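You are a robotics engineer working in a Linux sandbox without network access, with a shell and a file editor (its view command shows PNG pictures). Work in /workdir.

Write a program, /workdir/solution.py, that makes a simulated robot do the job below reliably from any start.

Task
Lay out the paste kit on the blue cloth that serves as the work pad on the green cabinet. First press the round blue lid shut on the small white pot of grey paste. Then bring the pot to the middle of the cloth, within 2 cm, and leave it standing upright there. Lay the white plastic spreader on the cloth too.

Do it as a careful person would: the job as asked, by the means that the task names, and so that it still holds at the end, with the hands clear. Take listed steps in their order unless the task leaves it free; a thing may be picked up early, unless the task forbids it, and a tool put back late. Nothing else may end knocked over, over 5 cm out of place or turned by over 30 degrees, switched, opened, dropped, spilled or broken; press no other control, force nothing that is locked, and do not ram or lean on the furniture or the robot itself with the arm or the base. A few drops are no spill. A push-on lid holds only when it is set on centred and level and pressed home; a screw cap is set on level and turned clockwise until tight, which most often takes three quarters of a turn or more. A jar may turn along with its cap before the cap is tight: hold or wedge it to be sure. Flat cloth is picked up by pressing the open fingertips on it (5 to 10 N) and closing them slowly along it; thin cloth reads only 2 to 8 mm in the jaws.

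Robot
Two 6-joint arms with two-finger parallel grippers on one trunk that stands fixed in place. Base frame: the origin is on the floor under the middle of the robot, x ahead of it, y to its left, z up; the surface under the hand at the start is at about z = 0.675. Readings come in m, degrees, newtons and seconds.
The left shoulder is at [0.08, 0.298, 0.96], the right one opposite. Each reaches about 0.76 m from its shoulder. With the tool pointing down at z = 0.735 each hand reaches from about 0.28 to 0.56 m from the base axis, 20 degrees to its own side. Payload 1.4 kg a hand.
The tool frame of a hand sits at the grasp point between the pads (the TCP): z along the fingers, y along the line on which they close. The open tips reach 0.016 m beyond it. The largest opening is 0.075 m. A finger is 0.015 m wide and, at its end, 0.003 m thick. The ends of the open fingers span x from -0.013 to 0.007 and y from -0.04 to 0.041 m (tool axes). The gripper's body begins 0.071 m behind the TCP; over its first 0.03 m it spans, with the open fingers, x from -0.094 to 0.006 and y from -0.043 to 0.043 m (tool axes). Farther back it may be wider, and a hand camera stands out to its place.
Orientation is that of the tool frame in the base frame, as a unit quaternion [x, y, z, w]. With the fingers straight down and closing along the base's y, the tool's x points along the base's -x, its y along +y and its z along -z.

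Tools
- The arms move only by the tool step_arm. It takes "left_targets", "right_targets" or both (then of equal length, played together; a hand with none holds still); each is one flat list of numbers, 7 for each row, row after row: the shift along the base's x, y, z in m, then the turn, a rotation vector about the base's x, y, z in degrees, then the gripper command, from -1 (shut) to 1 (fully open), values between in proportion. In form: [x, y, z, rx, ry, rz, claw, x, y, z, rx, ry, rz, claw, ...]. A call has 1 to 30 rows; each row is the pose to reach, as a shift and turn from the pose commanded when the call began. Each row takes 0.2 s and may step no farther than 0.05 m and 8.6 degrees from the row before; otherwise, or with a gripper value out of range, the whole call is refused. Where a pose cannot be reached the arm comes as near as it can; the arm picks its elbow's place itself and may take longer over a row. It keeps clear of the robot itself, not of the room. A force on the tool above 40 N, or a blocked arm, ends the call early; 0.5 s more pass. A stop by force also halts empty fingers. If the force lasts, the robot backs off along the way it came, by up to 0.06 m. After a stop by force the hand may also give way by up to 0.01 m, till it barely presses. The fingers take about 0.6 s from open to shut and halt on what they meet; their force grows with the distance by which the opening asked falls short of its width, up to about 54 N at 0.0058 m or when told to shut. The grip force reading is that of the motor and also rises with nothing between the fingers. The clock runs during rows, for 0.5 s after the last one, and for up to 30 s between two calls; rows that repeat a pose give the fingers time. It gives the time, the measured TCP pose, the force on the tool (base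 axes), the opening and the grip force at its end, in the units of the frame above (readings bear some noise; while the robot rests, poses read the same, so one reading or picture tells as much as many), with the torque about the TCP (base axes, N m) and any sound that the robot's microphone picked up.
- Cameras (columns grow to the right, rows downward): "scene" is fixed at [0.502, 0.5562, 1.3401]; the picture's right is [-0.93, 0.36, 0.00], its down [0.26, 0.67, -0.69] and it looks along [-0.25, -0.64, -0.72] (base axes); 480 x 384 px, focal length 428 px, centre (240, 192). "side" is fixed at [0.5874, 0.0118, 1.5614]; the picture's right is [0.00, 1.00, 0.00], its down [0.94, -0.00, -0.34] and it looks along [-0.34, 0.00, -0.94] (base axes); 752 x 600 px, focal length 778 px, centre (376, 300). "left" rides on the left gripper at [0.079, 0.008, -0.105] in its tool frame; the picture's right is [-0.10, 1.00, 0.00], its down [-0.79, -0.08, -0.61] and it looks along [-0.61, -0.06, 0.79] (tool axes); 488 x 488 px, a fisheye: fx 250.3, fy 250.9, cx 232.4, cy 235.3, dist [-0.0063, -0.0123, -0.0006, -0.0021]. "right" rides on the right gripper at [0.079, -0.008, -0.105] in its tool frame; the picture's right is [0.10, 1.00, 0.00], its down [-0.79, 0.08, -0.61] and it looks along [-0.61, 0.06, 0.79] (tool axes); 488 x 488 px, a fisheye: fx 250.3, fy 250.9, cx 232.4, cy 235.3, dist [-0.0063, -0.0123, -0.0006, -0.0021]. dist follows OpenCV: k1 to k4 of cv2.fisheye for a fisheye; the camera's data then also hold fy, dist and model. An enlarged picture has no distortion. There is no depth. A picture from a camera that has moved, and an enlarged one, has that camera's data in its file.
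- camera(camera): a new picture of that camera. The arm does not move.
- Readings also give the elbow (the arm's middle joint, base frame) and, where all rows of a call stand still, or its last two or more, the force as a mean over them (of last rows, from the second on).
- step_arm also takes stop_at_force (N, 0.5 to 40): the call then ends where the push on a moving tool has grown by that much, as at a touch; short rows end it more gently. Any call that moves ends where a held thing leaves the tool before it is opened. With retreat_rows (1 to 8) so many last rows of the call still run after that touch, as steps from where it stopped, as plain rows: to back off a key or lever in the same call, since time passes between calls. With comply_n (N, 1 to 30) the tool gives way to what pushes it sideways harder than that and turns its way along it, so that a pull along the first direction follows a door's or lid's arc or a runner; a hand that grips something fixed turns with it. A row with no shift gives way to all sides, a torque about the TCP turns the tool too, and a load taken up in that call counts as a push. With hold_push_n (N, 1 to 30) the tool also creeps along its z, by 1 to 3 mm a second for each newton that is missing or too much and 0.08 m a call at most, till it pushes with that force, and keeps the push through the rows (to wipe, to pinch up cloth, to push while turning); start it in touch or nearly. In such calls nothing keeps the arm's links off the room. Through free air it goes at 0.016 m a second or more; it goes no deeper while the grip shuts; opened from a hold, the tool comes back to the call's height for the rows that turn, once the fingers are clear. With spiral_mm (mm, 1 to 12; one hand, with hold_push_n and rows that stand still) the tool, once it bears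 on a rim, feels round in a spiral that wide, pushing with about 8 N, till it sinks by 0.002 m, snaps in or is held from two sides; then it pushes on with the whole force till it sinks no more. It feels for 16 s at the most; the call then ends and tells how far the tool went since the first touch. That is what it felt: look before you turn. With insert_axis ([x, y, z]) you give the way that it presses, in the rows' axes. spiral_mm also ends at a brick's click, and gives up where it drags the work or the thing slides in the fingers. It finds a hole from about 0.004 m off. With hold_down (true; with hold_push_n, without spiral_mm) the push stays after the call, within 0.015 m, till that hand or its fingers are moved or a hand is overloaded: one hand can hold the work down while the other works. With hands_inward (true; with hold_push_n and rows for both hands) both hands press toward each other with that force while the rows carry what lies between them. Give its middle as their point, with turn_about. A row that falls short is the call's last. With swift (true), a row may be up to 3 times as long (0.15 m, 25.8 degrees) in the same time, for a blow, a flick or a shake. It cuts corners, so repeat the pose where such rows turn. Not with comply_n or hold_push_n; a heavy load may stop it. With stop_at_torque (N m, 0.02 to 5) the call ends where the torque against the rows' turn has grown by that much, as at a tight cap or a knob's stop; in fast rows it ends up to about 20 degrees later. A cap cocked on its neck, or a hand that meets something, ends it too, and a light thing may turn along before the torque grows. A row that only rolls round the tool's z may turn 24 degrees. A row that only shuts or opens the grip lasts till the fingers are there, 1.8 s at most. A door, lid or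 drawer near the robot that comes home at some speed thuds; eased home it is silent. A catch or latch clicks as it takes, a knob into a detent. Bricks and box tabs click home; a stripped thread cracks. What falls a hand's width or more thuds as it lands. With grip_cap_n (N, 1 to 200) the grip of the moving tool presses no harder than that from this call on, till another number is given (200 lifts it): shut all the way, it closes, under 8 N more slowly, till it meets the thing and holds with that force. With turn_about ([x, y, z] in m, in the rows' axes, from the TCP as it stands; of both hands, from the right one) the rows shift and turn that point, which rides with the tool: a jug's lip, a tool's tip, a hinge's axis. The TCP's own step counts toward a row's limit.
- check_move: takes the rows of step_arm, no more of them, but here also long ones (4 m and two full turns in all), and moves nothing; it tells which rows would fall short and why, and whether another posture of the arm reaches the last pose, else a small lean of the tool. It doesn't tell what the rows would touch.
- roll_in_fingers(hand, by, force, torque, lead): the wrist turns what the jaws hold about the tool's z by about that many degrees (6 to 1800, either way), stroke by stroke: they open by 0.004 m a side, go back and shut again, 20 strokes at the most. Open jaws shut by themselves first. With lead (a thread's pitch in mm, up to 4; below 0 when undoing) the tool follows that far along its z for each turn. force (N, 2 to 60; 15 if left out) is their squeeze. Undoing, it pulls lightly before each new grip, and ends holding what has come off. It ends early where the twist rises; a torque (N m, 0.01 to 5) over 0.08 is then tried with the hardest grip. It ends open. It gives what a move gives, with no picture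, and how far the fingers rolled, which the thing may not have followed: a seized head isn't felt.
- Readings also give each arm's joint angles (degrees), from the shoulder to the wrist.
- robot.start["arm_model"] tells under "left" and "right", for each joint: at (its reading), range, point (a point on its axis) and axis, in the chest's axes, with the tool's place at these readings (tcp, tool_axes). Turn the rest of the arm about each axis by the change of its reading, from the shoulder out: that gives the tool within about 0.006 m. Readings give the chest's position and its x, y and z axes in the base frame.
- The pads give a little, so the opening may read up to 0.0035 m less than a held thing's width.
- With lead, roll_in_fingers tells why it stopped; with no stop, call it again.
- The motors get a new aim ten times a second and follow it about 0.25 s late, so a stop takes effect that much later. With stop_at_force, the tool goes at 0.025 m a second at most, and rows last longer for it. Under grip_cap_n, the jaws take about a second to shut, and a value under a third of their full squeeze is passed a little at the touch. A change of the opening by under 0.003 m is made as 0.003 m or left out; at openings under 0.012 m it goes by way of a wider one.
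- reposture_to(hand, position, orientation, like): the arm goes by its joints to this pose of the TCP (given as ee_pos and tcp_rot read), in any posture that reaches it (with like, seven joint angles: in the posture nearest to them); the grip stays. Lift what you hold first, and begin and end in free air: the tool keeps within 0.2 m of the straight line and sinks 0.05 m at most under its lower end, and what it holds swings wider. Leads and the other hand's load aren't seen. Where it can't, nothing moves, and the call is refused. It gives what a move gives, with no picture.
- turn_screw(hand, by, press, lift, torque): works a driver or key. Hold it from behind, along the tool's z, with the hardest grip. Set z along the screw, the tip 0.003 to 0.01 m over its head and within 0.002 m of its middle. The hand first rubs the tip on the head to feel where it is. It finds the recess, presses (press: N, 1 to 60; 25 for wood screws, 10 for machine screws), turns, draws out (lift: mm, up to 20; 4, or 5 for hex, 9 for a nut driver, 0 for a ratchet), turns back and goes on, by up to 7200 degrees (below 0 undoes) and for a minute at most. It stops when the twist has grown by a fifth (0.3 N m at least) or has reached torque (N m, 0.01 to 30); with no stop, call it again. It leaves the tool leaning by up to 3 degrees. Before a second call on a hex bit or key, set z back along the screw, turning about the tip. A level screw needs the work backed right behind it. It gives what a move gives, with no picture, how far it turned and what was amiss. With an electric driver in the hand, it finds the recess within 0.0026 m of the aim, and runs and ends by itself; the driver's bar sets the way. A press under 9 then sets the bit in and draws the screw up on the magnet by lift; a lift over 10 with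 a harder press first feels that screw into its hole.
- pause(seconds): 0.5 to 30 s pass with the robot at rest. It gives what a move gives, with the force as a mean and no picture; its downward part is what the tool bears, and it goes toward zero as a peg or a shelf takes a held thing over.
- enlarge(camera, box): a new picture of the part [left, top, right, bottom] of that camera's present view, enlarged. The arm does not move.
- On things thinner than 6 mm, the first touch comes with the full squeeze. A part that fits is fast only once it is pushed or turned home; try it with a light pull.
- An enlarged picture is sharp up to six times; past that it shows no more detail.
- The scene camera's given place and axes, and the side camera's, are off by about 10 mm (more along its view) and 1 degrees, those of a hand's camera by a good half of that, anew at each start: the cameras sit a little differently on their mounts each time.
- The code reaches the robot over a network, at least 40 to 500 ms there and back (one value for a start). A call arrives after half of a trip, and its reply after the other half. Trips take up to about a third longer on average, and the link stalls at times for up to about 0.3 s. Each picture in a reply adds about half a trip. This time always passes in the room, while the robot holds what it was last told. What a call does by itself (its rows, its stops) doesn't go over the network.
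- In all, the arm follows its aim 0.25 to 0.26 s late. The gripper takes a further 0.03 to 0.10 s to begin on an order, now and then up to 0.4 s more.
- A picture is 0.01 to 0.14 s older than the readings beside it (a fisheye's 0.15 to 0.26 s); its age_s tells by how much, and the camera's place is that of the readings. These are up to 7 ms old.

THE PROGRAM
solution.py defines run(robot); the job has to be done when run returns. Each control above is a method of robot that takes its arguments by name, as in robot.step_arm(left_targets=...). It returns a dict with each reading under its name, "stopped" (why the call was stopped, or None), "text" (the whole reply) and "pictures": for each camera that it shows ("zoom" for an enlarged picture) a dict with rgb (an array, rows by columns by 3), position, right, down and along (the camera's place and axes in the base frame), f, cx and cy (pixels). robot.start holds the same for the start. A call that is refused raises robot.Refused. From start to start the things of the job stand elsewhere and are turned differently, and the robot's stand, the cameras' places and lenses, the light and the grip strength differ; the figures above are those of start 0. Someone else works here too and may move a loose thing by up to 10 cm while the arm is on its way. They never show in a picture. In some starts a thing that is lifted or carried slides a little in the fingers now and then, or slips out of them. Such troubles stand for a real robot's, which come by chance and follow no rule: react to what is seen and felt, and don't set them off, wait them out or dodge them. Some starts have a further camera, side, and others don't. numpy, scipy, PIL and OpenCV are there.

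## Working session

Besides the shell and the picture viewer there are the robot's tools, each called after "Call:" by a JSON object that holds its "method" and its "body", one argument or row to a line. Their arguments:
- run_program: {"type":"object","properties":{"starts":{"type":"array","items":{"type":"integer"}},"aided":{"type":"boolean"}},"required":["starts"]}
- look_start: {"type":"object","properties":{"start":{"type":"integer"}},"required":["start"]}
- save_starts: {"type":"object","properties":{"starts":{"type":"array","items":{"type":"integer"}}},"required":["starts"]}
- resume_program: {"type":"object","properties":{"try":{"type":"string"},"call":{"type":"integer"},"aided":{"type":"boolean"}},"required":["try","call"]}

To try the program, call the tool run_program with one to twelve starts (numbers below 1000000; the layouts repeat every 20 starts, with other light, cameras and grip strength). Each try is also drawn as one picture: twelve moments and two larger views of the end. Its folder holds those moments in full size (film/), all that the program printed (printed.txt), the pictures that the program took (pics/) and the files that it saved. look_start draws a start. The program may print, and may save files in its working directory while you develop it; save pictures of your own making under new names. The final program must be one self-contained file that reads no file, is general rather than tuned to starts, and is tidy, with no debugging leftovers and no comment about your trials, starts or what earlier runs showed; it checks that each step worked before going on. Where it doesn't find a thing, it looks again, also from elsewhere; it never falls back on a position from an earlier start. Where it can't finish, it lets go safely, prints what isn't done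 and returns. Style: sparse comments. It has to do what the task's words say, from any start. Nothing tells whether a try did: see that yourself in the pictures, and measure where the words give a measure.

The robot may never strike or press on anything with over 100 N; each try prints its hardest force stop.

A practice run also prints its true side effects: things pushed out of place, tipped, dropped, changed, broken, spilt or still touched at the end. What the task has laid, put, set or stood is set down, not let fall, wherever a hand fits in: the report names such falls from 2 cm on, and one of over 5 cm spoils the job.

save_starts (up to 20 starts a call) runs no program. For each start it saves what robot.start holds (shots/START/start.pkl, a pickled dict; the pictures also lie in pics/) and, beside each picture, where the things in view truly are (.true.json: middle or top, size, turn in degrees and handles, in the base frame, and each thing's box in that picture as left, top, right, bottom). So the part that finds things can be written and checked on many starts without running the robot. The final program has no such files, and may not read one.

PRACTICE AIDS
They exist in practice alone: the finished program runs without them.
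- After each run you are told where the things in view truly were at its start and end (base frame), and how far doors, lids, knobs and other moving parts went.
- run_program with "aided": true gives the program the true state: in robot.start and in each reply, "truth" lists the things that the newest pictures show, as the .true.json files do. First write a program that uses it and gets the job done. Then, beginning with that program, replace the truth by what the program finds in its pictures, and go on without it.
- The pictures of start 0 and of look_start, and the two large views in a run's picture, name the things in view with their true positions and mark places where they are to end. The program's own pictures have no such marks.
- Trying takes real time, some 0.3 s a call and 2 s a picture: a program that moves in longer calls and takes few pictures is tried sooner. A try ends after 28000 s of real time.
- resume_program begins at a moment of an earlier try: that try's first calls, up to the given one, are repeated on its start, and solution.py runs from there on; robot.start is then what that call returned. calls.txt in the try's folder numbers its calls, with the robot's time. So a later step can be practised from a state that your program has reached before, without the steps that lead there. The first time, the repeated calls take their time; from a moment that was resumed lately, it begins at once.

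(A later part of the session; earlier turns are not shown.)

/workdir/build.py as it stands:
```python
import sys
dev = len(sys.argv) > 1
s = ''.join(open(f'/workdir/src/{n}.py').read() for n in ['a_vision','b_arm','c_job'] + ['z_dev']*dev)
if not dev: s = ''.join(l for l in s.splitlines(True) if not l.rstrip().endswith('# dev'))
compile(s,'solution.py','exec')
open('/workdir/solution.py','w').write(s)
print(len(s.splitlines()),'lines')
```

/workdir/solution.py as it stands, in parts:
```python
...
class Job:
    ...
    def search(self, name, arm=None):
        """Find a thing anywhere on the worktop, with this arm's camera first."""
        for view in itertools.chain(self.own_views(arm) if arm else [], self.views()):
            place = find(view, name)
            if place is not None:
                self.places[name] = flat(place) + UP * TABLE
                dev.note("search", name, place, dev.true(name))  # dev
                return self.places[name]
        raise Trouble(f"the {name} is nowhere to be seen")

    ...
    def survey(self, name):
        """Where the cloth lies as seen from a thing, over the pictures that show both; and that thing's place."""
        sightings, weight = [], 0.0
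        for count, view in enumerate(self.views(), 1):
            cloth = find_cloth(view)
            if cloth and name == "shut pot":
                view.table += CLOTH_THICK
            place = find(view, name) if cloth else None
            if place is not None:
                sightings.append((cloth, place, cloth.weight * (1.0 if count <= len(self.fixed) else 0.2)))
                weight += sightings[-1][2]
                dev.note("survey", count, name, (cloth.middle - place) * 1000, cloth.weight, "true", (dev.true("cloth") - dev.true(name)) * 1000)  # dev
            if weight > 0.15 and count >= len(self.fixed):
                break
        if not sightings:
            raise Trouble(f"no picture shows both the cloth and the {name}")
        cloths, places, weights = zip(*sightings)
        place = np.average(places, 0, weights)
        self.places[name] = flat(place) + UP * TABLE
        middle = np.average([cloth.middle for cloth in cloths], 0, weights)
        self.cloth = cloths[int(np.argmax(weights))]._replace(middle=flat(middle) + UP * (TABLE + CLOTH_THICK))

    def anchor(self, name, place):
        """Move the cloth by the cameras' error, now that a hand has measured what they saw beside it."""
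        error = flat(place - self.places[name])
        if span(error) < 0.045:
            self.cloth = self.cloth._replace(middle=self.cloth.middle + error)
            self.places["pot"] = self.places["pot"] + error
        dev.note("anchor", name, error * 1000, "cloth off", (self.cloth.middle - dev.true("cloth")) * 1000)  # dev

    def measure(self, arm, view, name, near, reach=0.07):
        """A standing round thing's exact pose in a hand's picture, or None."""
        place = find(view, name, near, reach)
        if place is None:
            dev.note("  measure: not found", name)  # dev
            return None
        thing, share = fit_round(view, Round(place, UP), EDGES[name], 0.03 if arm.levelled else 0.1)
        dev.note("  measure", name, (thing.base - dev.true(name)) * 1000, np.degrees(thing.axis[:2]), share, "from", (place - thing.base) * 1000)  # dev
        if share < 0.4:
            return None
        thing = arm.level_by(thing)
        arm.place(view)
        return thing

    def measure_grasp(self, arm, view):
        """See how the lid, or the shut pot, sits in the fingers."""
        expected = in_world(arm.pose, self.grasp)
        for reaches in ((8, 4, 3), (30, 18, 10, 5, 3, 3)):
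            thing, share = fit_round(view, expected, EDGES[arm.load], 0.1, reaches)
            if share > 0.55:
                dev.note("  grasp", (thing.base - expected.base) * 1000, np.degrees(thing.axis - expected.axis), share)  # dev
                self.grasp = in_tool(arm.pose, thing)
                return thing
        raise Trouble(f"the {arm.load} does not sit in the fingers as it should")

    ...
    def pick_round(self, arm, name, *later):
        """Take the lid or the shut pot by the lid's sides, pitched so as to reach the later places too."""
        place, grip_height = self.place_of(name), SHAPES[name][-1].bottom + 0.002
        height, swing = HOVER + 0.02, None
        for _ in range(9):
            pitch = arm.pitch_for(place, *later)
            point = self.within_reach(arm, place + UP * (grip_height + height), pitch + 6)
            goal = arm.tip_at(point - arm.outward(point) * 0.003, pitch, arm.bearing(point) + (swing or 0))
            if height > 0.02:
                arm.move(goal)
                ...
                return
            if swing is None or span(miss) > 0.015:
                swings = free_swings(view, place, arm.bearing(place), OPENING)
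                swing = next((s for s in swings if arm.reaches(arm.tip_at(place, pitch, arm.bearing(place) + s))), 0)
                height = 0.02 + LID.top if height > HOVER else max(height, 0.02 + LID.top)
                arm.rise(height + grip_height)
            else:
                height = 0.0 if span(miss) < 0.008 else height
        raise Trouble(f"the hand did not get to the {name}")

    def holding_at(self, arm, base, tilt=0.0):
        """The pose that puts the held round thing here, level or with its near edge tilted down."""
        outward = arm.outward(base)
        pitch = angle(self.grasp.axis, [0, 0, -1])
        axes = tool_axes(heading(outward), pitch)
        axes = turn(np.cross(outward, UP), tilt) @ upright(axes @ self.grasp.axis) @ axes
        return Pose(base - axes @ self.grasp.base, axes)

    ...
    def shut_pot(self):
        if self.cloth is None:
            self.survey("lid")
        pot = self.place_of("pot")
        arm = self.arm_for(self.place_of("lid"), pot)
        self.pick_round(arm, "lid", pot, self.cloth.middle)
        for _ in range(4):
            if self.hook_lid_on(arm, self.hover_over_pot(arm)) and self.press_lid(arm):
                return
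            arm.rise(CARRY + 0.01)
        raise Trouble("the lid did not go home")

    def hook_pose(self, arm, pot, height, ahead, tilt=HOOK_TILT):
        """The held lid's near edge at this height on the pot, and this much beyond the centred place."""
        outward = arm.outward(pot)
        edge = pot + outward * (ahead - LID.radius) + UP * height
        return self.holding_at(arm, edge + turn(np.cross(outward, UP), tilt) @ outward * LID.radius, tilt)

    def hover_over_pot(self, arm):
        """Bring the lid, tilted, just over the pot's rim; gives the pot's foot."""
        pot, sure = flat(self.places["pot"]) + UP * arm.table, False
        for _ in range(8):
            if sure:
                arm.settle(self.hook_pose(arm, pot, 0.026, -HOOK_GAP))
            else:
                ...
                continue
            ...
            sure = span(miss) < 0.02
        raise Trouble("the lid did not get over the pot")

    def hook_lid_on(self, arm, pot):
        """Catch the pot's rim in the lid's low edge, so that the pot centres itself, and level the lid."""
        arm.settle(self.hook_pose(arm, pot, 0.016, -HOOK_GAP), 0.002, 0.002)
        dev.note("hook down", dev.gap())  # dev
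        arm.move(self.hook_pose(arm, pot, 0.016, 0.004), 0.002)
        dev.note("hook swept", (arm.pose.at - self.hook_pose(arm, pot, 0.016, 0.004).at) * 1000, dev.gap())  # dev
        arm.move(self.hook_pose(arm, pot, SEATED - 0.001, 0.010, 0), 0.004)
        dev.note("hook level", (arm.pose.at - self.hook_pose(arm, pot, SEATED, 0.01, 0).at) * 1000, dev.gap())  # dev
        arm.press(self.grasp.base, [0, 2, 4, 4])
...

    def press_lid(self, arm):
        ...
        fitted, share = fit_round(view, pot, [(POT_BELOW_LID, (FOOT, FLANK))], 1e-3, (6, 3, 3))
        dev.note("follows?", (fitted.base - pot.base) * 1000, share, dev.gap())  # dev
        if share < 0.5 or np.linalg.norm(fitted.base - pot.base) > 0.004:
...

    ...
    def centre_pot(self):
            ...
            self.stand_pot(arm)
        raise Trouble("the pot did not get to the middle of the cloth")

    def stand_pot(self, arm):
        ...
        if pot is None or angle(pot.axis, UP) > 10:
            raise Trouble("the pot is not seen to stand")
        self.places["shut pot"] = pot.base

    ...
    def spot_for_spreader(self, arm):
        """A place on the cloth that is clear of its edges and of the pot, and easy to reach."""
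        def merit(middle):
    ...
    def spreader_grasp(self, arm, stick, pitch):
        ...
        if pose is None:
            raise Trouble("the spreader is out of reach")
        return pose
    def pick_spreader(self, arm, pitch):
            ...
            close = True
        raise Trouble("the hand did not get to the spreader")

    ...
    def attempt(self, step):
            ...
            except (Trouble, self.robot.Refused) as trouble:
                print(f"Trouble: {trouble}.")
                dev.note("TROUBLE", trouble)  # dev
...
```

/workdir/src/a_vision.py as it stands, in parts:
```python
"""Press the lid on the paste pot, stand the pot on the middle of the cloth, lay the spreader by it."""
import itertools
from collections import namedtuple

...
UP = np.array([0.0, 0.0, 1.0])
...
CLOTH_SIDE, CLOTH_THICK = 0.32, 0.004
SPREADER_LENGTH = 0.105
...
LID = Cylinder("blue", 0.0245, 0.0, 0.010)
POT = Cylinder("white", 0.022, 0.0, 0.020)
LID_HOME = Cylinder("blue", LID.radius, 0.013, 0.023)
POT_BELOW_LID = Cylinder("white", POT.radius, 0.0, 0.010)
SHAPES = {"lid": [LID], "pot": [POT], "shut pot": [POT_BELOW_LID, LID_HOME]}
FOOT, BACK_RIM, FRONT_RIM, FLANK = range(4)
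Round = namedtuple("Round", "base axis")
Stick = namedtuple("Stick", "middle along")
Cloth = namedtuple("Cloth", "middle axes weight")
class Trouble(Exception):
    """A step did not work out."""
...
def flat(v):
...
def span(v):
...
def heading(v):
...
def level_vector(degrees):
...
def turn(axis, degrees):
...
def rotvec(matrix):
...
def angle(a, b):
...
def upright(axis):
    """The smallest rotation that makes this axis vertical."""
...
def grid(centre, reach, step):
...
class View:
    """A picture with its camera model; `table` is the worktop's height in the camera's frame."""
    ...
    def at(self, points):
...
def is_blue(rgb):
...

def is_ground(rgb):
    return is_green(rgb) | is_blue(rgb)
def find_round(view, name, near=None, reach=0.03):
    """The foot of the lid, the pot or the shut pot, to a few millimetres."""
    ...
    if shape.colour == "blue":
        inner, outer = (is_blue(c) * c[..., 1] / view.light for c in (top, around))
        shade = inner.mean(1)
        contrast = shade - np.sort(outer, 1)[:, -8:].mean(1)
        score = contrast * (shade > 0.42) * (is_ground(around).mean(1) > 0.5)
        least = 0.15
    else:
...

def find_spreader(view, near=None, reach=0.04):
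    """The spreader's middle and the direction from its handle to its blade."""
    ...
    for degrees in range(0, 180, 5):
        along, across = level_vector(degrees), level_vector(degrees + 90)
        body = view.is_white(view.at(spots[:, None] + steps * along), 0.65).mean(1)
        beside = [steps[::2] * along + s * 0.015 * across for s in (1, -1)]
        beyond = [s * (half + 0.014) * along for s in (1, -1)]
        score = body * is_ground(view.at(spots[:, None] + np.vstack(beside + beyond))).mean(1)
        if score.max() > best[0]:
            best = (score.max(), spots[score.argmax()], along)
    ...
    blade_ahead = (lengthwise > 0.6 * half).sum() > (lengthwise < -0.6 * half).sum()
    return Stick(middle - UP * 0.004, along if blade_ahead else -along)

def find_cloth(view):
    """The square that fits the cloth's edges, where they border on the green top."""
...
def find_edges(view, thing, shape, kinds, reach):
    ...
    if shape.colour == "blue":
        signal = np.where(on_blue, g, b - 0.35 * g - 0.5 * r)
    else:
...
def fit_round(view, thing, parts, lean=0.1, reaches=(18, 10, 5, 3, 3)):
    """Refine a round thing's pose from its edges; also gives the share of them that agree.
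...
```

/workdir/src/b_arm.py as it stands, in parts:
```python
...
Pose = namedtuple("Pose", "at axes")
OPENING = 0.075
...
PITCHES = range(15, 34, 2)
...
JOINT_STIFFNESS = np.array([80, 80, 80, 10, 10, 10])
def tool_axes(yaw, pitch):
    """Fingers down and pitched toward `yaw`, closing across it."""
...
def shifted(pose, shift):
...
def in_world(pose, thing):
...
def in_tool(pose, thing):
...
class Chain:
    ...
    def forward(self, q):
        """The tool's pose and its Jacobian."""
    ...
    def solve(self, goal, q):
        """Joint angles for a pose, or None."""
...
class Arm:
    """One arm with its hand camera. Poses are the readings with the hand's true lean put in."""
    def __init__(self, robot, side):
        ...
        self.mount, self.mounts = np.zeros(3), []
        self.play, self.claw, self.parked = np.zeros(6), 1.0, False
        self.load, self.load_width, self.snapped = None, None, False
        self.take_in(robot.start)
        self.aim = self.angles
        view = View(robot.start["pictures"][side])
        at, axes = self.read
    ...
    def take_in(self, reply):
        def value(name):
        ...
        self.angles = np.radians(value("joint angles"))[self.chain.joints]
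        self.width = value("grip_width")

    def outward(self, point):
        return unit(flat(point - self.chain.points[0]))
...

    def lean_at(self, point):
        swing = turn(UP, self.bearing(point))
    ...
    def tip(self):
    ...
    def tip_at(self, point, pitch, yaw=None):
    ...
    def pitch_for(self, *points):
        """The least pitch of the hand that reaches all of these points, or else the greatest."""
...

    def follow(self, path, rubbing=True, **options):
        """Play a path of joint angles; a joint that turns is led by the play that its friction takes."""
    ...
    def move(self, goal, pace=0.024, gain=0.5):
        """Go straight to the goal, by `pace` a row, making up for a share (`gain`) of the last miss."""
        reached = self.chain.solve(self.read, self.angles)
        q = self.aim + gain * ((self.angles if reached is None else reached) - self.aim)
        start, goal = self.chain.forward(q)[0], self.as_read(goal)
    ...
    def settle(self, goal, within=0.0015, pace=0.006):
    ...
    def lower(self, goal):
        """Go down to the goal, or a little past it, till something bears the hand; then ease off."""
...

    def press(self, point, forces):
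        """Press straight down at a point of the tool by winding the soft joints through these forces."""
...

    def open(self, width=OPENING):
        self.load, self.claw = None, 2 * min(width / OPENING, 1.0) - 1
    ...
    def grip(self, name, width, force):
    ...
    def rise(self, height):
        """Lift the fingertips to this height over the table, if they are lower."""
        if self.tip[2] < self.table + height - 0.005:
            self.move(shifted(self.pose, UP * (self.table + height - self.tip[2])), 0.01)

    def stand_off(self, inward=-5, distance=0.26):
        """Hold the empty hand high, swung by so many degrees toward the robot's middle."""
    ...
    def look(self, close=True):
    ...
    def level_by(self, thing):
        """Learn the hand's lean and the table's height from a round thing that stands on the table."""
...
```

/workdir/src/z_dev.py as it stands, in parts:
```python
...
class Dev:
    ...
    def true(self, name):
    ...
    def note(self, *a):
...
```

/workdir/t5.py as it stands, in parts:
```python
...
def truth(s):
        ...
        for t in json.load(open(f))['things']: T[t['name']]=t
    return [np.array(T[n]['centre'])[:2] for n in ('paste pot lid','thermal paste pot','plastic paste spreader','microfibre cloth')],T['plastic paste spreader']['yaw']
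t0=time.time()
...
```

```bash
cd /workdir && cat > src/c_job.py <<'E'


# ---------------------------------------------------------------- the job

HOVER, CARRY = 0.05, 0.028
HOOK_TILT, HOOK_GAP = 16, 0.006
SEATED = 0.014
HANDLE_WIDTH, HANDLE_OFFSET, HANDLE_OPENING = 0.010, 0.012, 0.036
POT_WALL = (POT_BELOW_LID, (FOOT, FLANK))
EDGES = {"lid": [(LID, (FOOT, BACK_RIM, FLANK))],
         "pot": [(POT, (FOOT, FLANK))],
         "shut pot": [(LID_HOME, (FOOT, BACK_RIM, FLANK)), POT_WALL]}


def find(view, name):
    return find_spreader(view) if name == "spreader" else find_round(view, name)


def free_swings(view, point, yaw):
    """Turns of the hand about a round thing, those first that bring the open fingers down on bare ground."""
    def blocked(swing):
        spots = grid([0, OPENING / 2 + 0.002, 0], (0.009, 0.005), 0.002).reshape(-1, 3)
        spots = np.vstack([spots, -spots]) @ turn(UP, yaw + swing).T
        return round(4 * (1 - is_ground(view.at(point + spots)).mean()))

    return sorted((0, 25, -25, 50, -50, 75, -75), key=blocked)


class Job:
    def __init__(self, robot):
        self.robot = robot
        self.arms = [Arm(robot, "left"), Arm(robot, "right")]
        self.fixed = [name for name in ("side", "scene") if name in robot.start["pictures"]]
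        self.places, self.cloth = {}, None
        self.grasp, self.taken_from = None, None

    # ---- looking

    def park(self, but=None):
        for arm in self.arms:
            if arm is not but:
                arm.park()

    def views(self, first=None):
        """Pictures of the worktop: from the hand at work, the fixed cameras, then hands that move about."""
        if first:
            yield first.look(close=False)
            if first.load:
                self.carry_back(first)
        self.park()
        for name in self.fixed:
            yield View(self.robot.camera(camera=name)["pictures"][name])
        for arm in self.arms:
            yield arm.look(close=False)
        for arm in self.arms:
            if not arm.load:
                for inward, distance in ((35, 0.28), (15, 0.38), (45, 0.38)):
                    arm.stand_off(inward, distance)
                    yield arm.look(close=False)
                arm.park()

    def search(self, name, arm=None):
        for view in self.views(arm):
            found = find(view, name)
            if found is not None:
                dev.note("search", name, getattr(found, "middle", found), dev.true(name))  # dev
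                self.park(but=arm) if arm else None
                return found
        raise Trouble(f"the {name} is nowhere to be seen")

    def survey(self, name):
        """Place the cloth and a round thing together, from the pictures that show both."""
        sightings = []
        for count, view in enumerate(self.views(), 1):
            cloth = find_cloth(view)
            view.table += CLOTH_THICK * (name == "shut pot")
            place = find_round(view, name)
            if cloth and place is not None:
                sightings.append((cloth, place, cloth.weight * (1.0 if count <= len(self.fixed) else 0.2)))
                dev.note("survey", count, name, (cloth.middle - place) * 1000, cloth.weight, "true", (dev.true("cloth") - dev.true(name)) * 1000)  # dev
            if count >= len(self.fixed) and sum(weight for _, _, weight in sightings) > 0.15:
                break
        if not sightings:
            raise Trouble(f"no picture shows both the cloth and the {name}")
        cloths, places, weights = zip(*sightings)
        self.cloth = cloths[np.argmax(weights)]._replace(middle=np.average([c.middle for c in cloths], 0, weights))
        left_at = self.places.get(name)
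        self.places[name] = np.average(places, 0, weights)
        if left_at is not None:
            self.anchor(name, left_at)
        return self.places[name]

    def anchor(self, name, place):
        """Take the cameras' error out of the cloth's place, once a hand has measured the thing seen with it."""
        error = flat(place - self.places[name])
        if span(error) < 0.045:
            self.cloth = self.cloth._replace(middle=self.cloth.middle + error)
            self.places[name] = self.places[name] + error
        dev.note("anchor", name, error * 1000, "cloth off", (self.cloth.middle - dev.true("cloth")) * 1000)  # dev

    def measure(self, arm, view, name, near):
        """The exact pose of a round thing that stands near a point, or None."""
        guess = find_round(view, name, near, 0.07)
        if guess is None:
            dev.note("  measure: not found", name)  # dev
            return None
        lean = 1e-3 if name == "pot" else 0.03 if arm.levelled else 0.1
        thing, share = fit_round(view, Round(guess, UP), EDGES[name], lean)
        dev.note("  measure", name, (thing.base - dev.true(name)) * 1000, np.degrees(thing.axis[:2]), share, "from", (guess - thing.base) * 1000)  # dev
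        if share < 0.45 or not -0.02 < thing.base[2] - arm.table < 0.035:
            return None
        if name == "lid" or not arm.levelled:
            thing = arm.level_by(thing)
            arm.place(view)
        return thing

    def measure_grasp(self, arm, view):
        """See how the lid, or the shut pot, now sits in the fingers."""
        expected = in_world(arm.pose, self.grasp)
        for reaches in ((8, 4, 3), (35, 20, 10, 5, 3, 3)):
            thing, share = fit_round(view, expected, EDGES[arm.load], 0.1, reaches)
            dev.note("  grasp", (thing.base - expected.base) * 1000, np.degrees(thing.axis - expected.axis), share)  # dev
            if share > 0.55:
                self.grasp = in_tool(arm.pose, thing)
                return thing
        raise Trouble(f"the {arm.load} does not sit in the fingers as it should")

    # ---- handling

    def arm_for(self, source, target):
        def effort(arm):
            can = arm.reaches(arm.tip_at(source, arm.pitch_for(source)))
            return not can, max(arm.distance(source), arm.distance(target))

        arm = min(self.arms, key=effort)
        self.park(but=arm)
        return arm

    def pick_round(self, arm, name, *later):
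        """Take the lid or the shut pot by the lid's sides, pitched so as to reach the later places too."""
        place, swing = arm.on_table(self.places[name]), None
        grip_height = SHAPES[name][-1].bottom + 0.002

        def grip_point():
            return place + UP * grip_height - level_vector(arm.bearing(place) + (swing or 0)) * 0.003

        for _ in range(10):
            pitch = arm.pitch_for(place, *later)
            if swing is None:
                arm.rise(HOVER + grip_height)
                arm.move(arm.tip_at(arm.toward(grip_point() + UP * HOVER, pitch), pitch))
            else:
                arm.settle(arm.tip_at(grip_point(), pitch, arm.bearing(place) + swing))
            view = arm.look()
            thing = self.measure(arm, view, name, place)
            if thing is None:
                arm.rise(HOVER + grip_height)
                place, swing = arm.on_table(self.search(name, arm)), None
                continue
            place = thing.base
            miss = grip_point() - arm.tip
            dev.note("pick", name, pitch, swing, miss * 1000, "true", (dev.true(name) - arm.tip) * 1000)  # dev
            if swing is None:
                if span(miss) < 0.02 and arm.mounts:
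                    swings = free_swings(view, place, arm.bearing(place))
                    swing = next((s for s in swings if arm.reaches(arm.tip_at(place, pitch, arm.bearing(place) + s))), 0)
            elif span(miss) > 0.01:
                swing = None
            elif span(miss) < 0.0035 and abs(miss[2]) < 0.002:
                self.anchor(name, place)
                del self.places[name]
                base, axis = in_tool(arm.pose, thing)
                self.grasp, self.taken_from = Round(base * [1, 0, 1], axis), arm.pose
                arm.grip(name, 2 * LID.radius - 0.001, 40)
                arm.move(shifted(arm.pose, UP * CARRY), 0.01)
                return
        raise Trouble(f"the hand did not get to the {name}")

    def held_pitch(self):
        return angle(self.grasp.axis, -UP)

    def holding_at(self, arm, base, tilt=0.0):
        """The pose that puts the held round thing here, level or with its near edge tilted down."""
        axes = tool_axes(arm.bearing(base), self.held_pitch())
        axes = turn(np.cross(arm.outward(base), UP), tilt) @ upright(axes @ self.grasp.axis) @ axes
        return Pose(base - axes @ self.grasp.base, axes)

    def put_down(self, arm, goal, opening):
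        arm.settle(shifted(goal, UP * 0.012), 0.002, 0.01)
        arm.lower(goal)
        arm.open(opening)
        arm.move(shifted(arm.pose, UP * HOVER), 0.008)

    def carry_back(self, arm):
        over = shifted(self.taken_from, UP * CARRY)
        arm.rise(over.at[2] - arm.table - 0.015)
        arm.move(over, 0.015)

    def let_go(self):
        """Set down whatever is held where it came from, and lift the hands."""
        for arm in self.arms:
            if arm.parked:
                continue
            if arm.load:
                with self.trying():
                    self.carry_back(arm)
                    arm.lower(self.taken_from)
            with self.trying():
                arm.open(max(arm.width + 0.02, HANDLE_OPENING))
                arm.rise(0.08)
                arm.open()

    @contextlib.contextmanager
    def trying(self):
        try:
            yield
        except (Trouble, self.robot.Refused) as trouble:
            print(f"Trouble: {trouble}")
            dev.note("TROUBLE", trouble)  # dev

    def attempt(self, step):
        for _ in range(5):
            with self.trying():
                step()
                return True
            self.let_go()
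        return False

    # ---- first step: the lid

    def shut_pot(self):
        lid = self.survey("lid")
        if "pot" not in self.places:
            self.places["pot"] = self.search("pot")
        arm = self.arm_for(lid, self.places["pot"])
        self.pick_round(arm, "lid", self.places["pot"], self.cloth.middle)
        if span(lid - self.places["pot"]) < 0.045 and self.pot_hangs_on(arm):
            return
        for _ in range(4):
            if self.hook_lid_on(arm, self.hover_over_pot(arm)):
                self.press_lid(arm)
            arm.rise(0.038)
            if self.pot_hangs_on(arm):
                return
        raise Trouble("the lid did not go home")

    def hook_pose(self, arm, pot, height, ahead, tilt=HOOK_TILT):
        """The held lid's near edge at this height on the pot, and this much beyond the centred place."""
        outward = arm.outward(pot)
        edge = pot + outward * (ahead - LID.radius) + UP * height
        return self.holding_at(arm, edge + turn(np.cross(outward, UP), tilt) @ outward * LID.radius, tilt)

    def hover_over_pot(self, arm):
        """Bring the lid, tilted, just over the pot's rim; gives the pot's foot."""
        pot, sure = arm.on_table(self.places["pot"]), False
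        for _ in range(8):
            if sure:
                arm.settle(self.hook_pose(arm, pot, 0.026, -HOOK_GAP))
            else:
                arm.rise(CARRY + 0.006)
                arm.move(self.hook_pose(arm, pot, 0.031, 0.005), 0.015)
            view = arm.look()
            self.measure_grasp(arm, view)
            thing = self.measure(arm, view, "pot", pot)
            if thing is None:
                self.places["pot"] = self.search("pot", arm)
                pot, sure = arm.on_table(self.places["pot"]), False
                continue
            self.places["pot"] = pot = thing.base
            miss = self.hook_pose(arm, pot, 0.026, -HOOK_GAP).at - arm.pose.at
            dev.note("hover", miss * 1000, dev.gap())  # dev
            if np.linalg.norm(miss) < 0.004:
                return pot
            sure = span(miss) < 0.025
        raise Trouble("the lid did not get over the pot")

    def hook_lid_on(self, arm, pot):
        """Catch the pot's rim in the lid's low edge, so that the pot centres itself, and level the lid."""
        arm.settle(self.hook_pose(arm, pot, 0.016, -HOOK_GAP), 0.002, 0.002)
        dev.note("hook down", dev.gap())  # dev
        arm.move(self.hook_pose(arm, pot, 0.016, 0.004), 0.002)
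        dev.note("hook swept", (arm.pose.at - self.hook_pose(arm, pot, 0.016, 0.004).at) * 1000, dev.gap())  # dev
        arm.move(self.hook_pose(arm, pot, SEATED - 0.001, 0.010, 0), 0.004)
        dev.note("hook level", (arm.pose.at - self.hook_pose(arm, pot, SEATED, 0.01, 0).at) * 1000, dev.gap())  # dev
        arm.press(self.grasp.base, 3)
        view = arm.look()
        lid = self.measure_grasp(arm, view)
        thing, share = fit_round(view, Round(flat(lid.base) + UP * pot[2], UP), [POT_WALL], 1e-3)
        gap = lid.base - thing.base
        dev.note("seated?", gap * 1000, share, np.degrees(lid.axis[:2]), dev.gap(), arm.snapped)  # dev
        if share < 0.5:
            return False
        self.places["pot"] = thing.base
        return gap[2] < SEATED + 0.0025 and span(gap) < 0.004

    def press_lid(self, arm):
        """Press ever harder till the lid snaps; an arm that gives out first draws the pot nearer."""
        arm.snapped = False
        for _ in range(2):
            for force in range(9, 31, 3):
                pressed = arm.press(self.grasp.base, force)
                dev.note("press", force, arm.snapped, arm.force, dev.gap())  # dev
                if arm.snapped or (pressed and force == 30):
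                    return
                if not pressed:
                    break
            arm.move(shifted(arm.pose, -arm.outward(arm.tip) * 0.04), 0.005)
            self.places["pot"] = arm.on_table(in_world(arm.pose, self.grasp).base)

    def pot_hangs_on(self, arm):
        """The lid is home if the pot has come up with it."""
        view = arm.look()
        lid = self.measure_grasp(arm, view)
        pot = Round(lid.base - lid.axis * LID_HOME.bottom, lid.axis)
        fitted, share = fit_round(view, pot, [POT_WALL], 1e-3, (6, 3, 3))
        dev.note("follows?", (fitted.base - pot.base) * 1000, share, dev.gap())  # dev
        if share < 0.5 or np.linalg.norm(fitted.base - pot.base) > 0.004 or pot.base[2] < arm.table + 0.008:
            return False
        arm.load, self.grasp = "shut pot", in_tool(arm.pose, pot)
        self.taken_from = self.holding_at(arm, arm.on_table(pot.base))
        return True

    # ---- second step: the pot

    def centre_pot(self):
        for arm in self.arms:
            if arm.load:
                self.stand_pot(arm)
        for tolerance in (0.010, 0.012, 0.015, 0.015):
            pot = self.survey("shut pot")
            if span(self.cloth.middle - pot) < tolerance:
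                return
            arm = self.arm_for(pot, self.cloth.middle)
            self.pick_round(arm, "shut pot", self.cloth.middle)
            self.stand_pot(arm)
        raise Trouble("the pot did not get to the middle of the cloth")

    def stand_pot(self, arm):
        """Set the pot down on the cloth's middle, or as near to it as this arm gets."""
        goal = arm.toward(arm.on_table(self.cloth.middle) + UP * CLOTH_THICK, self.held_pitch())
        arm.move(self.holding_at(arm, goal + UP * (CARRY - CLOTH_THICK)), 0.015)
        with self.trying():
            self.measure_grasp(arm, arm.look())
        self.put_down(arm, self.holding_at(arm, goal - arm.outward(goal) * 0.003), OPENING)
        pot = self.measure(arm, arm.look(), "shut pot", goal)
        if pot is None or angle(pot.axis, UP) > 10:
            raise Trouble("the pot is not seen to stand")
        self.places["shut pot"] = pot.base

    # ---- third step: the spreader

    def lay_spreader(self):
        stick = self.search("spreader")
        if stick.on_cloth:
            return
        arm = self.arm_for(stick.middle, stick.middle)
        spot = self.spot_for_spreader(arm, stick.middle)
        self.pick_spreader(arm, stick.middle, arm.pitch_for(spot))
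        pitch = angle(arm.pose.axes[:, 2], -UP)
        spot = arm.toward(arm.on_table(spot) + UP * CLOTH_THICK, pitch)
        arm.move(arm.tip_at(spot + UP * (CARRY - CLOTH_THICK), pitch), 0.015)
        self.put_down(arm, arm.tip_at(spot, pitch), HANDLE_OPENING - 0.01)
        arm.open()
        if not self.search("spreader", arm).on_cloth:
            raise Trouble("the spreader does not lie wholly on the cloth")

    def spot_for_spreader(self, arm, source):
        """A place on the cloth that is clear of its edges and of the pot, and easy to reach."""
        def merit(spot):
            body = spot + np.linspace(-1, 1, 9)[:, None] * arm.outward(spot) * (SPREADER_LENGTH / 2 + HANDLE_OFFSET)
            from_edges = CLOTH_SIDE / 2 - np.abs((body - self.cloth.middle) @ self.cloth.axes.T).max()
            from_pot = np.linalg.norm(flat(body - self.places["shut pot"]), axis=1).min() - LID.radius - 0.015
            return min(from_edges, from_pot, 0.04) - max(arm.distance(spot) - 0.57, 0) - 0.05 * span(spot - source)

        return max(grid(self.cloth.middle, CLOTH_SIDE / 2, 0.01).reshape(-1, 3), key=merit)

    def handle_grasp(self, arm, stick, pitch):
        """The hand at the spreader's handle, closing across it, or as nearly so as it can."""
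        point = stick.middle - stick.along * HANDLE_OFFSET
        bearing = arm.bearing(point)
        swing = (heading(stick.along) - bearing + 90) % 180 - 90
        for skew, lean in itertools.product((0, 15, 30), (pitch, PITCHES[-1], 0)):
            pose = arm.tip_at(point, lean, bearing + swing - skew * np.sign(swing))
            if arm.reaches(pose):
                return pose
        raise Trouble("the spreader is out of reach")

    def pick_spreader(self, arm, place, pitch):
        goal = None
        for _ in range(8):
            if goal is None:
                point = arm.on_table(place) + UP * (HOVER + 0.02)
                arm.move(arm.tip_at(arm.toward(point, PITCHES[-1]), arm.pitch_for(point)))
                stick = find_spreader(arm.look(close=False), place, 0.13)
            else:
                arm.move(shifted(goal, UP * 0.035))
                stick = find_spreader(arm.look(), place)
            if stick is None:
                place, goal = self.search("spreader", arm).middle, None
                continue
            place, close, goal = stick.middle, goal is not None, self.handle_grasp(arm, stick, pitch)
            dev.note("spreader", (stick.middle - dev.true("spreader")) * 1000, heading(stick.along), dev.truth.get("plastic paste spreader", {}).get("yaw"), (goal.at - arm.pose.at) * 1000, np.degrees(rotvec(goal.axes @ arm.pose.axes.T)))  # dev
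            if close and span(goal.at - arm.pose.at) < 0.01 and angle(goal.axes[:, 1], arm.pose.axes[:, 1]) < 8:
                arm.open(HANDLE_OPENING)
                arm.settle(shifted(goal, UP * 0.012), 0.002)
                arm.lower(goal)
                self.taken_from = arm.pose
                arm.grip("spreader", HANDLE_WIDTH, 25)
                arm.move(shifted(arm.pose, UP * CARRY), 0.01)
                return
        raise Trouble("the hand did not get to the spreader")


def run(robot):
    job = Job(robot)
    steps = [(job.shut_pot, "press the lid shut"), (job.centre_pot, "stand the pot on the middle of the cloth"),
             (job.lay_spreader, "lay the spreader on the cloth"), (job.centre_pot, "check the pot's place")]
    while steps and job.attempt(steps[0][0]):
        steps.pop(0)
    with job.trying():
        job.park()
    print("Not done: " + "; ".join(what for _, what in steps) if steps else "Done.")
E
python3 - <<'E'
p='/workdir/src/b_arm.py'
s=open(p).read()
s=s.replace("self.play, self.claw, self.parked = np.zeros(6), 1.0, False","self.play, self.push, self.claw, self.parked = np.zeros(6), 0.0, 1.0, False")
s=s.replace("""        self.width = value("grip_width")
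""","""        self.width = value("grip_width")
        self.force = np.array(value("wrist_force"))  # dev
""")
s=s.replace("""    def lean_at(self""","""    def on_table(self, point):
        return flat(point) + UP * self.table

    def lean_at(self""")
s=s.replace("""    def follow(self""","""    def toward(self, point, pitch):
        \"\"\"The point, or as far toward it as the hand gets at this pitch.\"\"\"
        steps = (point - self.outward(point) * back for back in np.arange(0, 0.2, 0.005))
        return next((step for step in steps if self.reaches(self.tip_at(step, pitch))), point)

    def follow(self""")
s=s.replace("""                self.aim = self.angles
            if self.load""","""                self.aim, self.play, self.push = self.angles, np.zeros(6), 0.0
            if self.load""")
s=s.replace("""        reached = self.chain.solve(self.read, self.angles)
""","""        if self.push:
            self.press(self.pushed_at, 0.0)
        reached = self.chain.solve(self.read, self.angles)
""")
a=s.index("    def press(self");b=s.index("    def open(self")
s=s[:a]+'''    def press(self, point, force):
        """Press straight down at a point of the tool by winding up the soft joints; False if the arm gives out."""
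        pose, jacobian = self.chain.forward(self.aim)
        down = -self.lean_at(pose.at).T @ UP
        give = jacobian.T @ np.r_[down, np.cross(pose.axes @ point, down)] / JOINT_STIFFNESS
        forces = np.linspace(self.push, force, int(abs(force - self.push) / 1.5) + 2)
        self.push, self.pushed_at = force, point
        try:
            self.follow([self.aim + give * f for f in forces], rubbing=False)
        except Trouble:
            if not self.load:
                raise
            return False
        return True

'''+s[b:]
s=s.replace("""        if self.tip[2] < self.table + height - 0.005:
""","""        if self.push:
            self.press(self.pushed_at, 0.0)
        if self.tip[2] < self.table + height - 0.005:
""")
open(p,'w').write(s)

p='/workdir/src/a_vision.py'
s=open(p).read()
s=s.replace("import itertools\n","import contextlib\nimport itertools\n")
s=s.replace('Stick = namedtuple("Stick", "middle along")','Stick = namedtuple("Stick", "middle along on_cloth")')
s=s.replace("""    return Stick(middle - UP * 0.004, along if blade_ahead else -along)""","""    on_cloth = is_blue(view.at(middle + surround(along, 0.012))).mean() > 0.95
    return Stick(middle - UP * 0.004, along if blade_ahead else -along, on_cloth)""")
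s=s.replace("""        along, across = level_vector(degrees), level_vector(degrees + 90)
""","""        along = level_vector(degrees)
""")
s=s.replace("""        beside = [steps[::2] * along + s * 0.015 * across for s in (1, -1)]
        beyond = [s * (half + 0.014) * along for s in (1, -1)]
        score = body * is_ground(view.at(spots[:, None] + np.vstack(beside + beyond))).mean(1)
""","""        score = body * is_ground(view.at(spots[:, None] + surround(along))).mean(1)
""")
s=s.replace("surround(along, 0.012)","surround(along)")
s=s.replace("""def find_spreader(view""","""def surround(along):
    \"\"\"Points just beside and beyond a spreader that lies this way, from its middle.\"\"\"
    half = SPREADER_LENGTH / 2
    beside = [np.linspace(-0.9, 0.9, 7)[:, None] * half * along + s * 0.015 * np.cross(UP, along) for s in (1, -1)]
    return np.vstack(beside + [s * (half + 0.014) * along for s in (1, -1)])


def find_spreader(view""")
s=s.replace("""        inner, outer = (is_blue(c) * c[..., 1] / view.light for c in (top, around))""","""        inner, outer = (is_blue(c) * cyan(c) / view.light for c in (top, around))""")
s=s.replace("score = contrast * (shade > 0.42)","score = contrast * (shade > 0.25)").replace("least = 0.15","least = 0.08")
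s=s.replace("signal = np.where(on_blue, g, b - 0.35 * g - 0.5 * r)","signal = np.where(on_blue, cyan(rgb), b - 0.35 * g - 0.5 * r)")
s=s.replace("""def is_ground(rgb)""","""def cyan(rgb):
    \"\"\"What tells the lid's blue from the cloth's.\"\"\"
    return rgb[..., 1] - 0.7 * rgb[..., 0]


def is_ground(rgb)""")
open(p,'w').write(s)
E
python3 build.py dev && python3 t5.py scene side left right | awk '{print substr($0,1,62)}' | paste - - | cut -c1-130
```

```text
1094 lines
scene  0  -13   -2| -14   -7| -14   -2| -16   -7 |   0 0.22 cl	scene  1   -2   15|  -5    9| -10   15|  -2    6 |  -2 0.23 cl
scene  2    9   -5|   5  -12|   8  -11|  11   -6 |   0 0.89 cl	scene  3   12   -2|   8   -5|  11   -3|  12   -9 |   1 0.21 cl
scene  4  -28  -28|   --    | -20  -26| -21  -14 |   1 1.00 cl	scene  5   -9   17| -10   11|  -8   14| -10   10 |   0 0.26 cl
scene  6    7   -5|   6   -7|   8   -6|   9  -11 |   0 0.22 cl	scene  7   -1    5|  -4    1|  -9    1|   0   -2 |  -4 0.27 cl
scene  8    6  -20|   --    |   6  -23|   9  -12 |   1 0.92 cl	scene  9    9   11|   --    |  11   13|   6   13 |   1 0.24 cl
scene 10  -26    7| -27    2| -35    7| -33    2 |   0 0.27 cl	scene 11    4   -3|  -2    0|   4   -4|   7    2 |  -2 0.21 cl
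scene 12    7    3|   5   -3|   8    3|   8   -3 |   1 0.20 cl	scene 13   -2    7|  -7    4|  -2    3|   0    3 |  -0 0.26 cl
scene 14   10    2|   7    7|   6   -1|  11   -0 |  -3 0.21 cl	scene 15  -11   22|  -9   14|  -7   21| -16   17 |  -2 0.29 cl
scene 16    3   46|   0   39|   4   43|  -1   45 |  -0 0.27 cl	scene 17  -10    8| -12    5| -10    5| -11    4 |  -2 0.25 cl
scene 18   -6   -7|  -5   -2|  -4   -6|  -5   -1 |  -1 1.00 cl	scene 19    2   31|   6   24|   4   27|   8   27 |   2 0.16 cl
side  0   -2   -3|  -4    0|  -3   -2|  -6   -3 |   1 0.88 clo	side  1    8   -1|  10   -4|   1    6|   8   -3 |  -2 1.00 clo
side  2    6   10|  10   17|   5   11|   5   13 |  -1 0.22 clo	side  3   -1    8|   1   10|  -2    8|  -2    7 |  -0 0.99 clo
side  4    1   -5|   5   -3|   2   -4|   3   -6 |   1 0.84 clo	side  5    0   13|  -3   17|  -3   13|   1   11 |  -0 1.00 clo
side  6    1   -4|   3   -1|   2   -3|   2   -3 |  -0 0.93 clo	side  7    2  -11|   2   -8|   4  -11|  -1   -6 |  -1 1.00 clo
side  8    2    7|   0   11|   0    8|   0    9 |   0 0.94 clo	side  9    8   11|   5   18|   7   12|   6   12 |   1 1.00 clo
side 10    3    4|   2    7|   3    6|   2    5 |  -2 1.00 clo	side 11   -4    0|  -5    3|  -5    2|  -4   -3 |  -1 1.00 clo
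side 12    0    6|   2    9|  -1    7|   1    3 |  -0 0.97 clo	side 13  -10   -4| -13    1| -12   -2|  -9   -6 |  -0 1.00 clo
side 14  -13  -20| -17  -17| -17  -25| -13  -19 |  -2 1.00 clo	side 15    8    0|   4    2|   8   -2|   7    2 |  -1 1.00 clo
side 16    5    3|   6    3|   4    3|   5    2 |  -0 1.00 clo	side 17    9   -6|  10   -4|   9   -7|  11   -9 |   0 0.98 clo
side 18   -2   -8|  -1   -4|  -1   -9|   1   -9 |   0 1.00 clo	side 19    5    2|   7    6|   6    3|   7    1 |  -1 0.11 clo
left  0   10    3|  13    7|  11    0|  22   -2 |   2 0.05 clo	left  1    1   25|   4   18|   6   13|   --     |   2  cloth-p
left  2  -18    8| -14    8| -21    4| -13    7 |  -3 0.06 clo	left  3  -27    5| -26    1| -24    5| -25   -1 |  -3 0.01 clo
left  4   -5    0|  -3    0|  -1   -1|   6   -3 |   2 0.04 clo	left  5  -12   26| -12   17|  -7   18|   --     |   1  cloth-p
left  6   27  -24|  39  -25|  21  -15|  17  -28 |  -2 0.04 clo	left  7   14    7|   --    |   2   -1|   --     |   2  cloth-p
left  8   -3  -12|   0  -13|  -2  -13|   0  -19 |  -0 0.04 clo	left  9   -1  -10|   1   -7|  -5  -12|  11  -13 |   2 0.05 clo
left 10    0  -12|   5  -12|  -1  -11|   2  -17 |  -1 0.04 clo	left 11   31   -9|  43  -12|  23   -7|  23  -18 |  -0 0.05 clo
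left 12   51   -2|  53    3|  46   -9|   --     |   4  cloth-p	left 13   -1    7|  -1    6|   2    4|   --     |   1  cloth-p
left 14   -1   -3|  -5    1|  -5  -17|  21   -7 |   3 0.18 clo	left 15   36   46|   --    |  30   31|  68   47 |   6 0.02 clo
left 16   -6   -5|   1  -11|  -3   -5|   --     |  -2  cloth-p	left 17   -2   31|   --    |   2   30|   2   34 |  -0 0.02 clo
left 18   -9   13| -11   17|  -5    5|  10   10 |   3 0.06 clo	left 19  -28   10| -18    9| -25   10| -41    6 |  -1 0.19 clo
right  0  -19   14| -20   23| -19    9|  -1   13 |   5 0.95 cl	right  1    6   24|  15   38|   1   20|  12   20 |   4 0.69 cl
right  2    5   31|   --    |  -9   35|   2   14 |   1 0.24 cl	right  3    0   -1|   --    |   1    1|  -0   -2 |  -2 0.99 cl
right  4   38   63|   --    |  30   58|  28   48 |   0 0.22 cl	right  5   -4   22|   2   32|  -5   28|  -2   20 |   1 0.20 cl
right  6    --    |   --    | -22    2| -11    5 |   2 0.22 cl	right  7  -12    4| -10   18| -21   -6|   5    9 |   2 0.76 cl
right  8  -15  -11|   --    | -10   -5| -19   -9 |  -1 1.00 cl	right  9  -34  -16|   --    | -41  -20| -12   -9 |   6 0.83 cl
right 10   38   51|  55   70|  22   41|  24   29 |   2 0.23 cl	right 11   18   24|  29   28|  15   30|  10   10 |  -2 0.85 cl
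right 12   -8    9|  -4   17|  -8    7|   4   10 |   1 0.81 cl	right 13   25    6|  37   17|  22    5|  20   -3 |   1 0.20 cl
right 14  -19  -14|   --    | -19  -19| -10  -16 |   1 0.94 cl	right 15    --    |   --    | -33  -23| -21   -5 |   4 0.89 cl
right 16   -3   -0|   1    4|  -2    2|  -2    2 |  -3 0.99 cl	right 17   -3    4|  -5   10|  -6   -1|  12    2 |   3 0.84 cl
right 18    --    |   --    |  -7    4|  -7    3 |  -4 0.24 cl	right 19   -6   -6|  -2    0| -13   -2| -10   -3 |  -3 1.00 cl
58.666800022125244	
```

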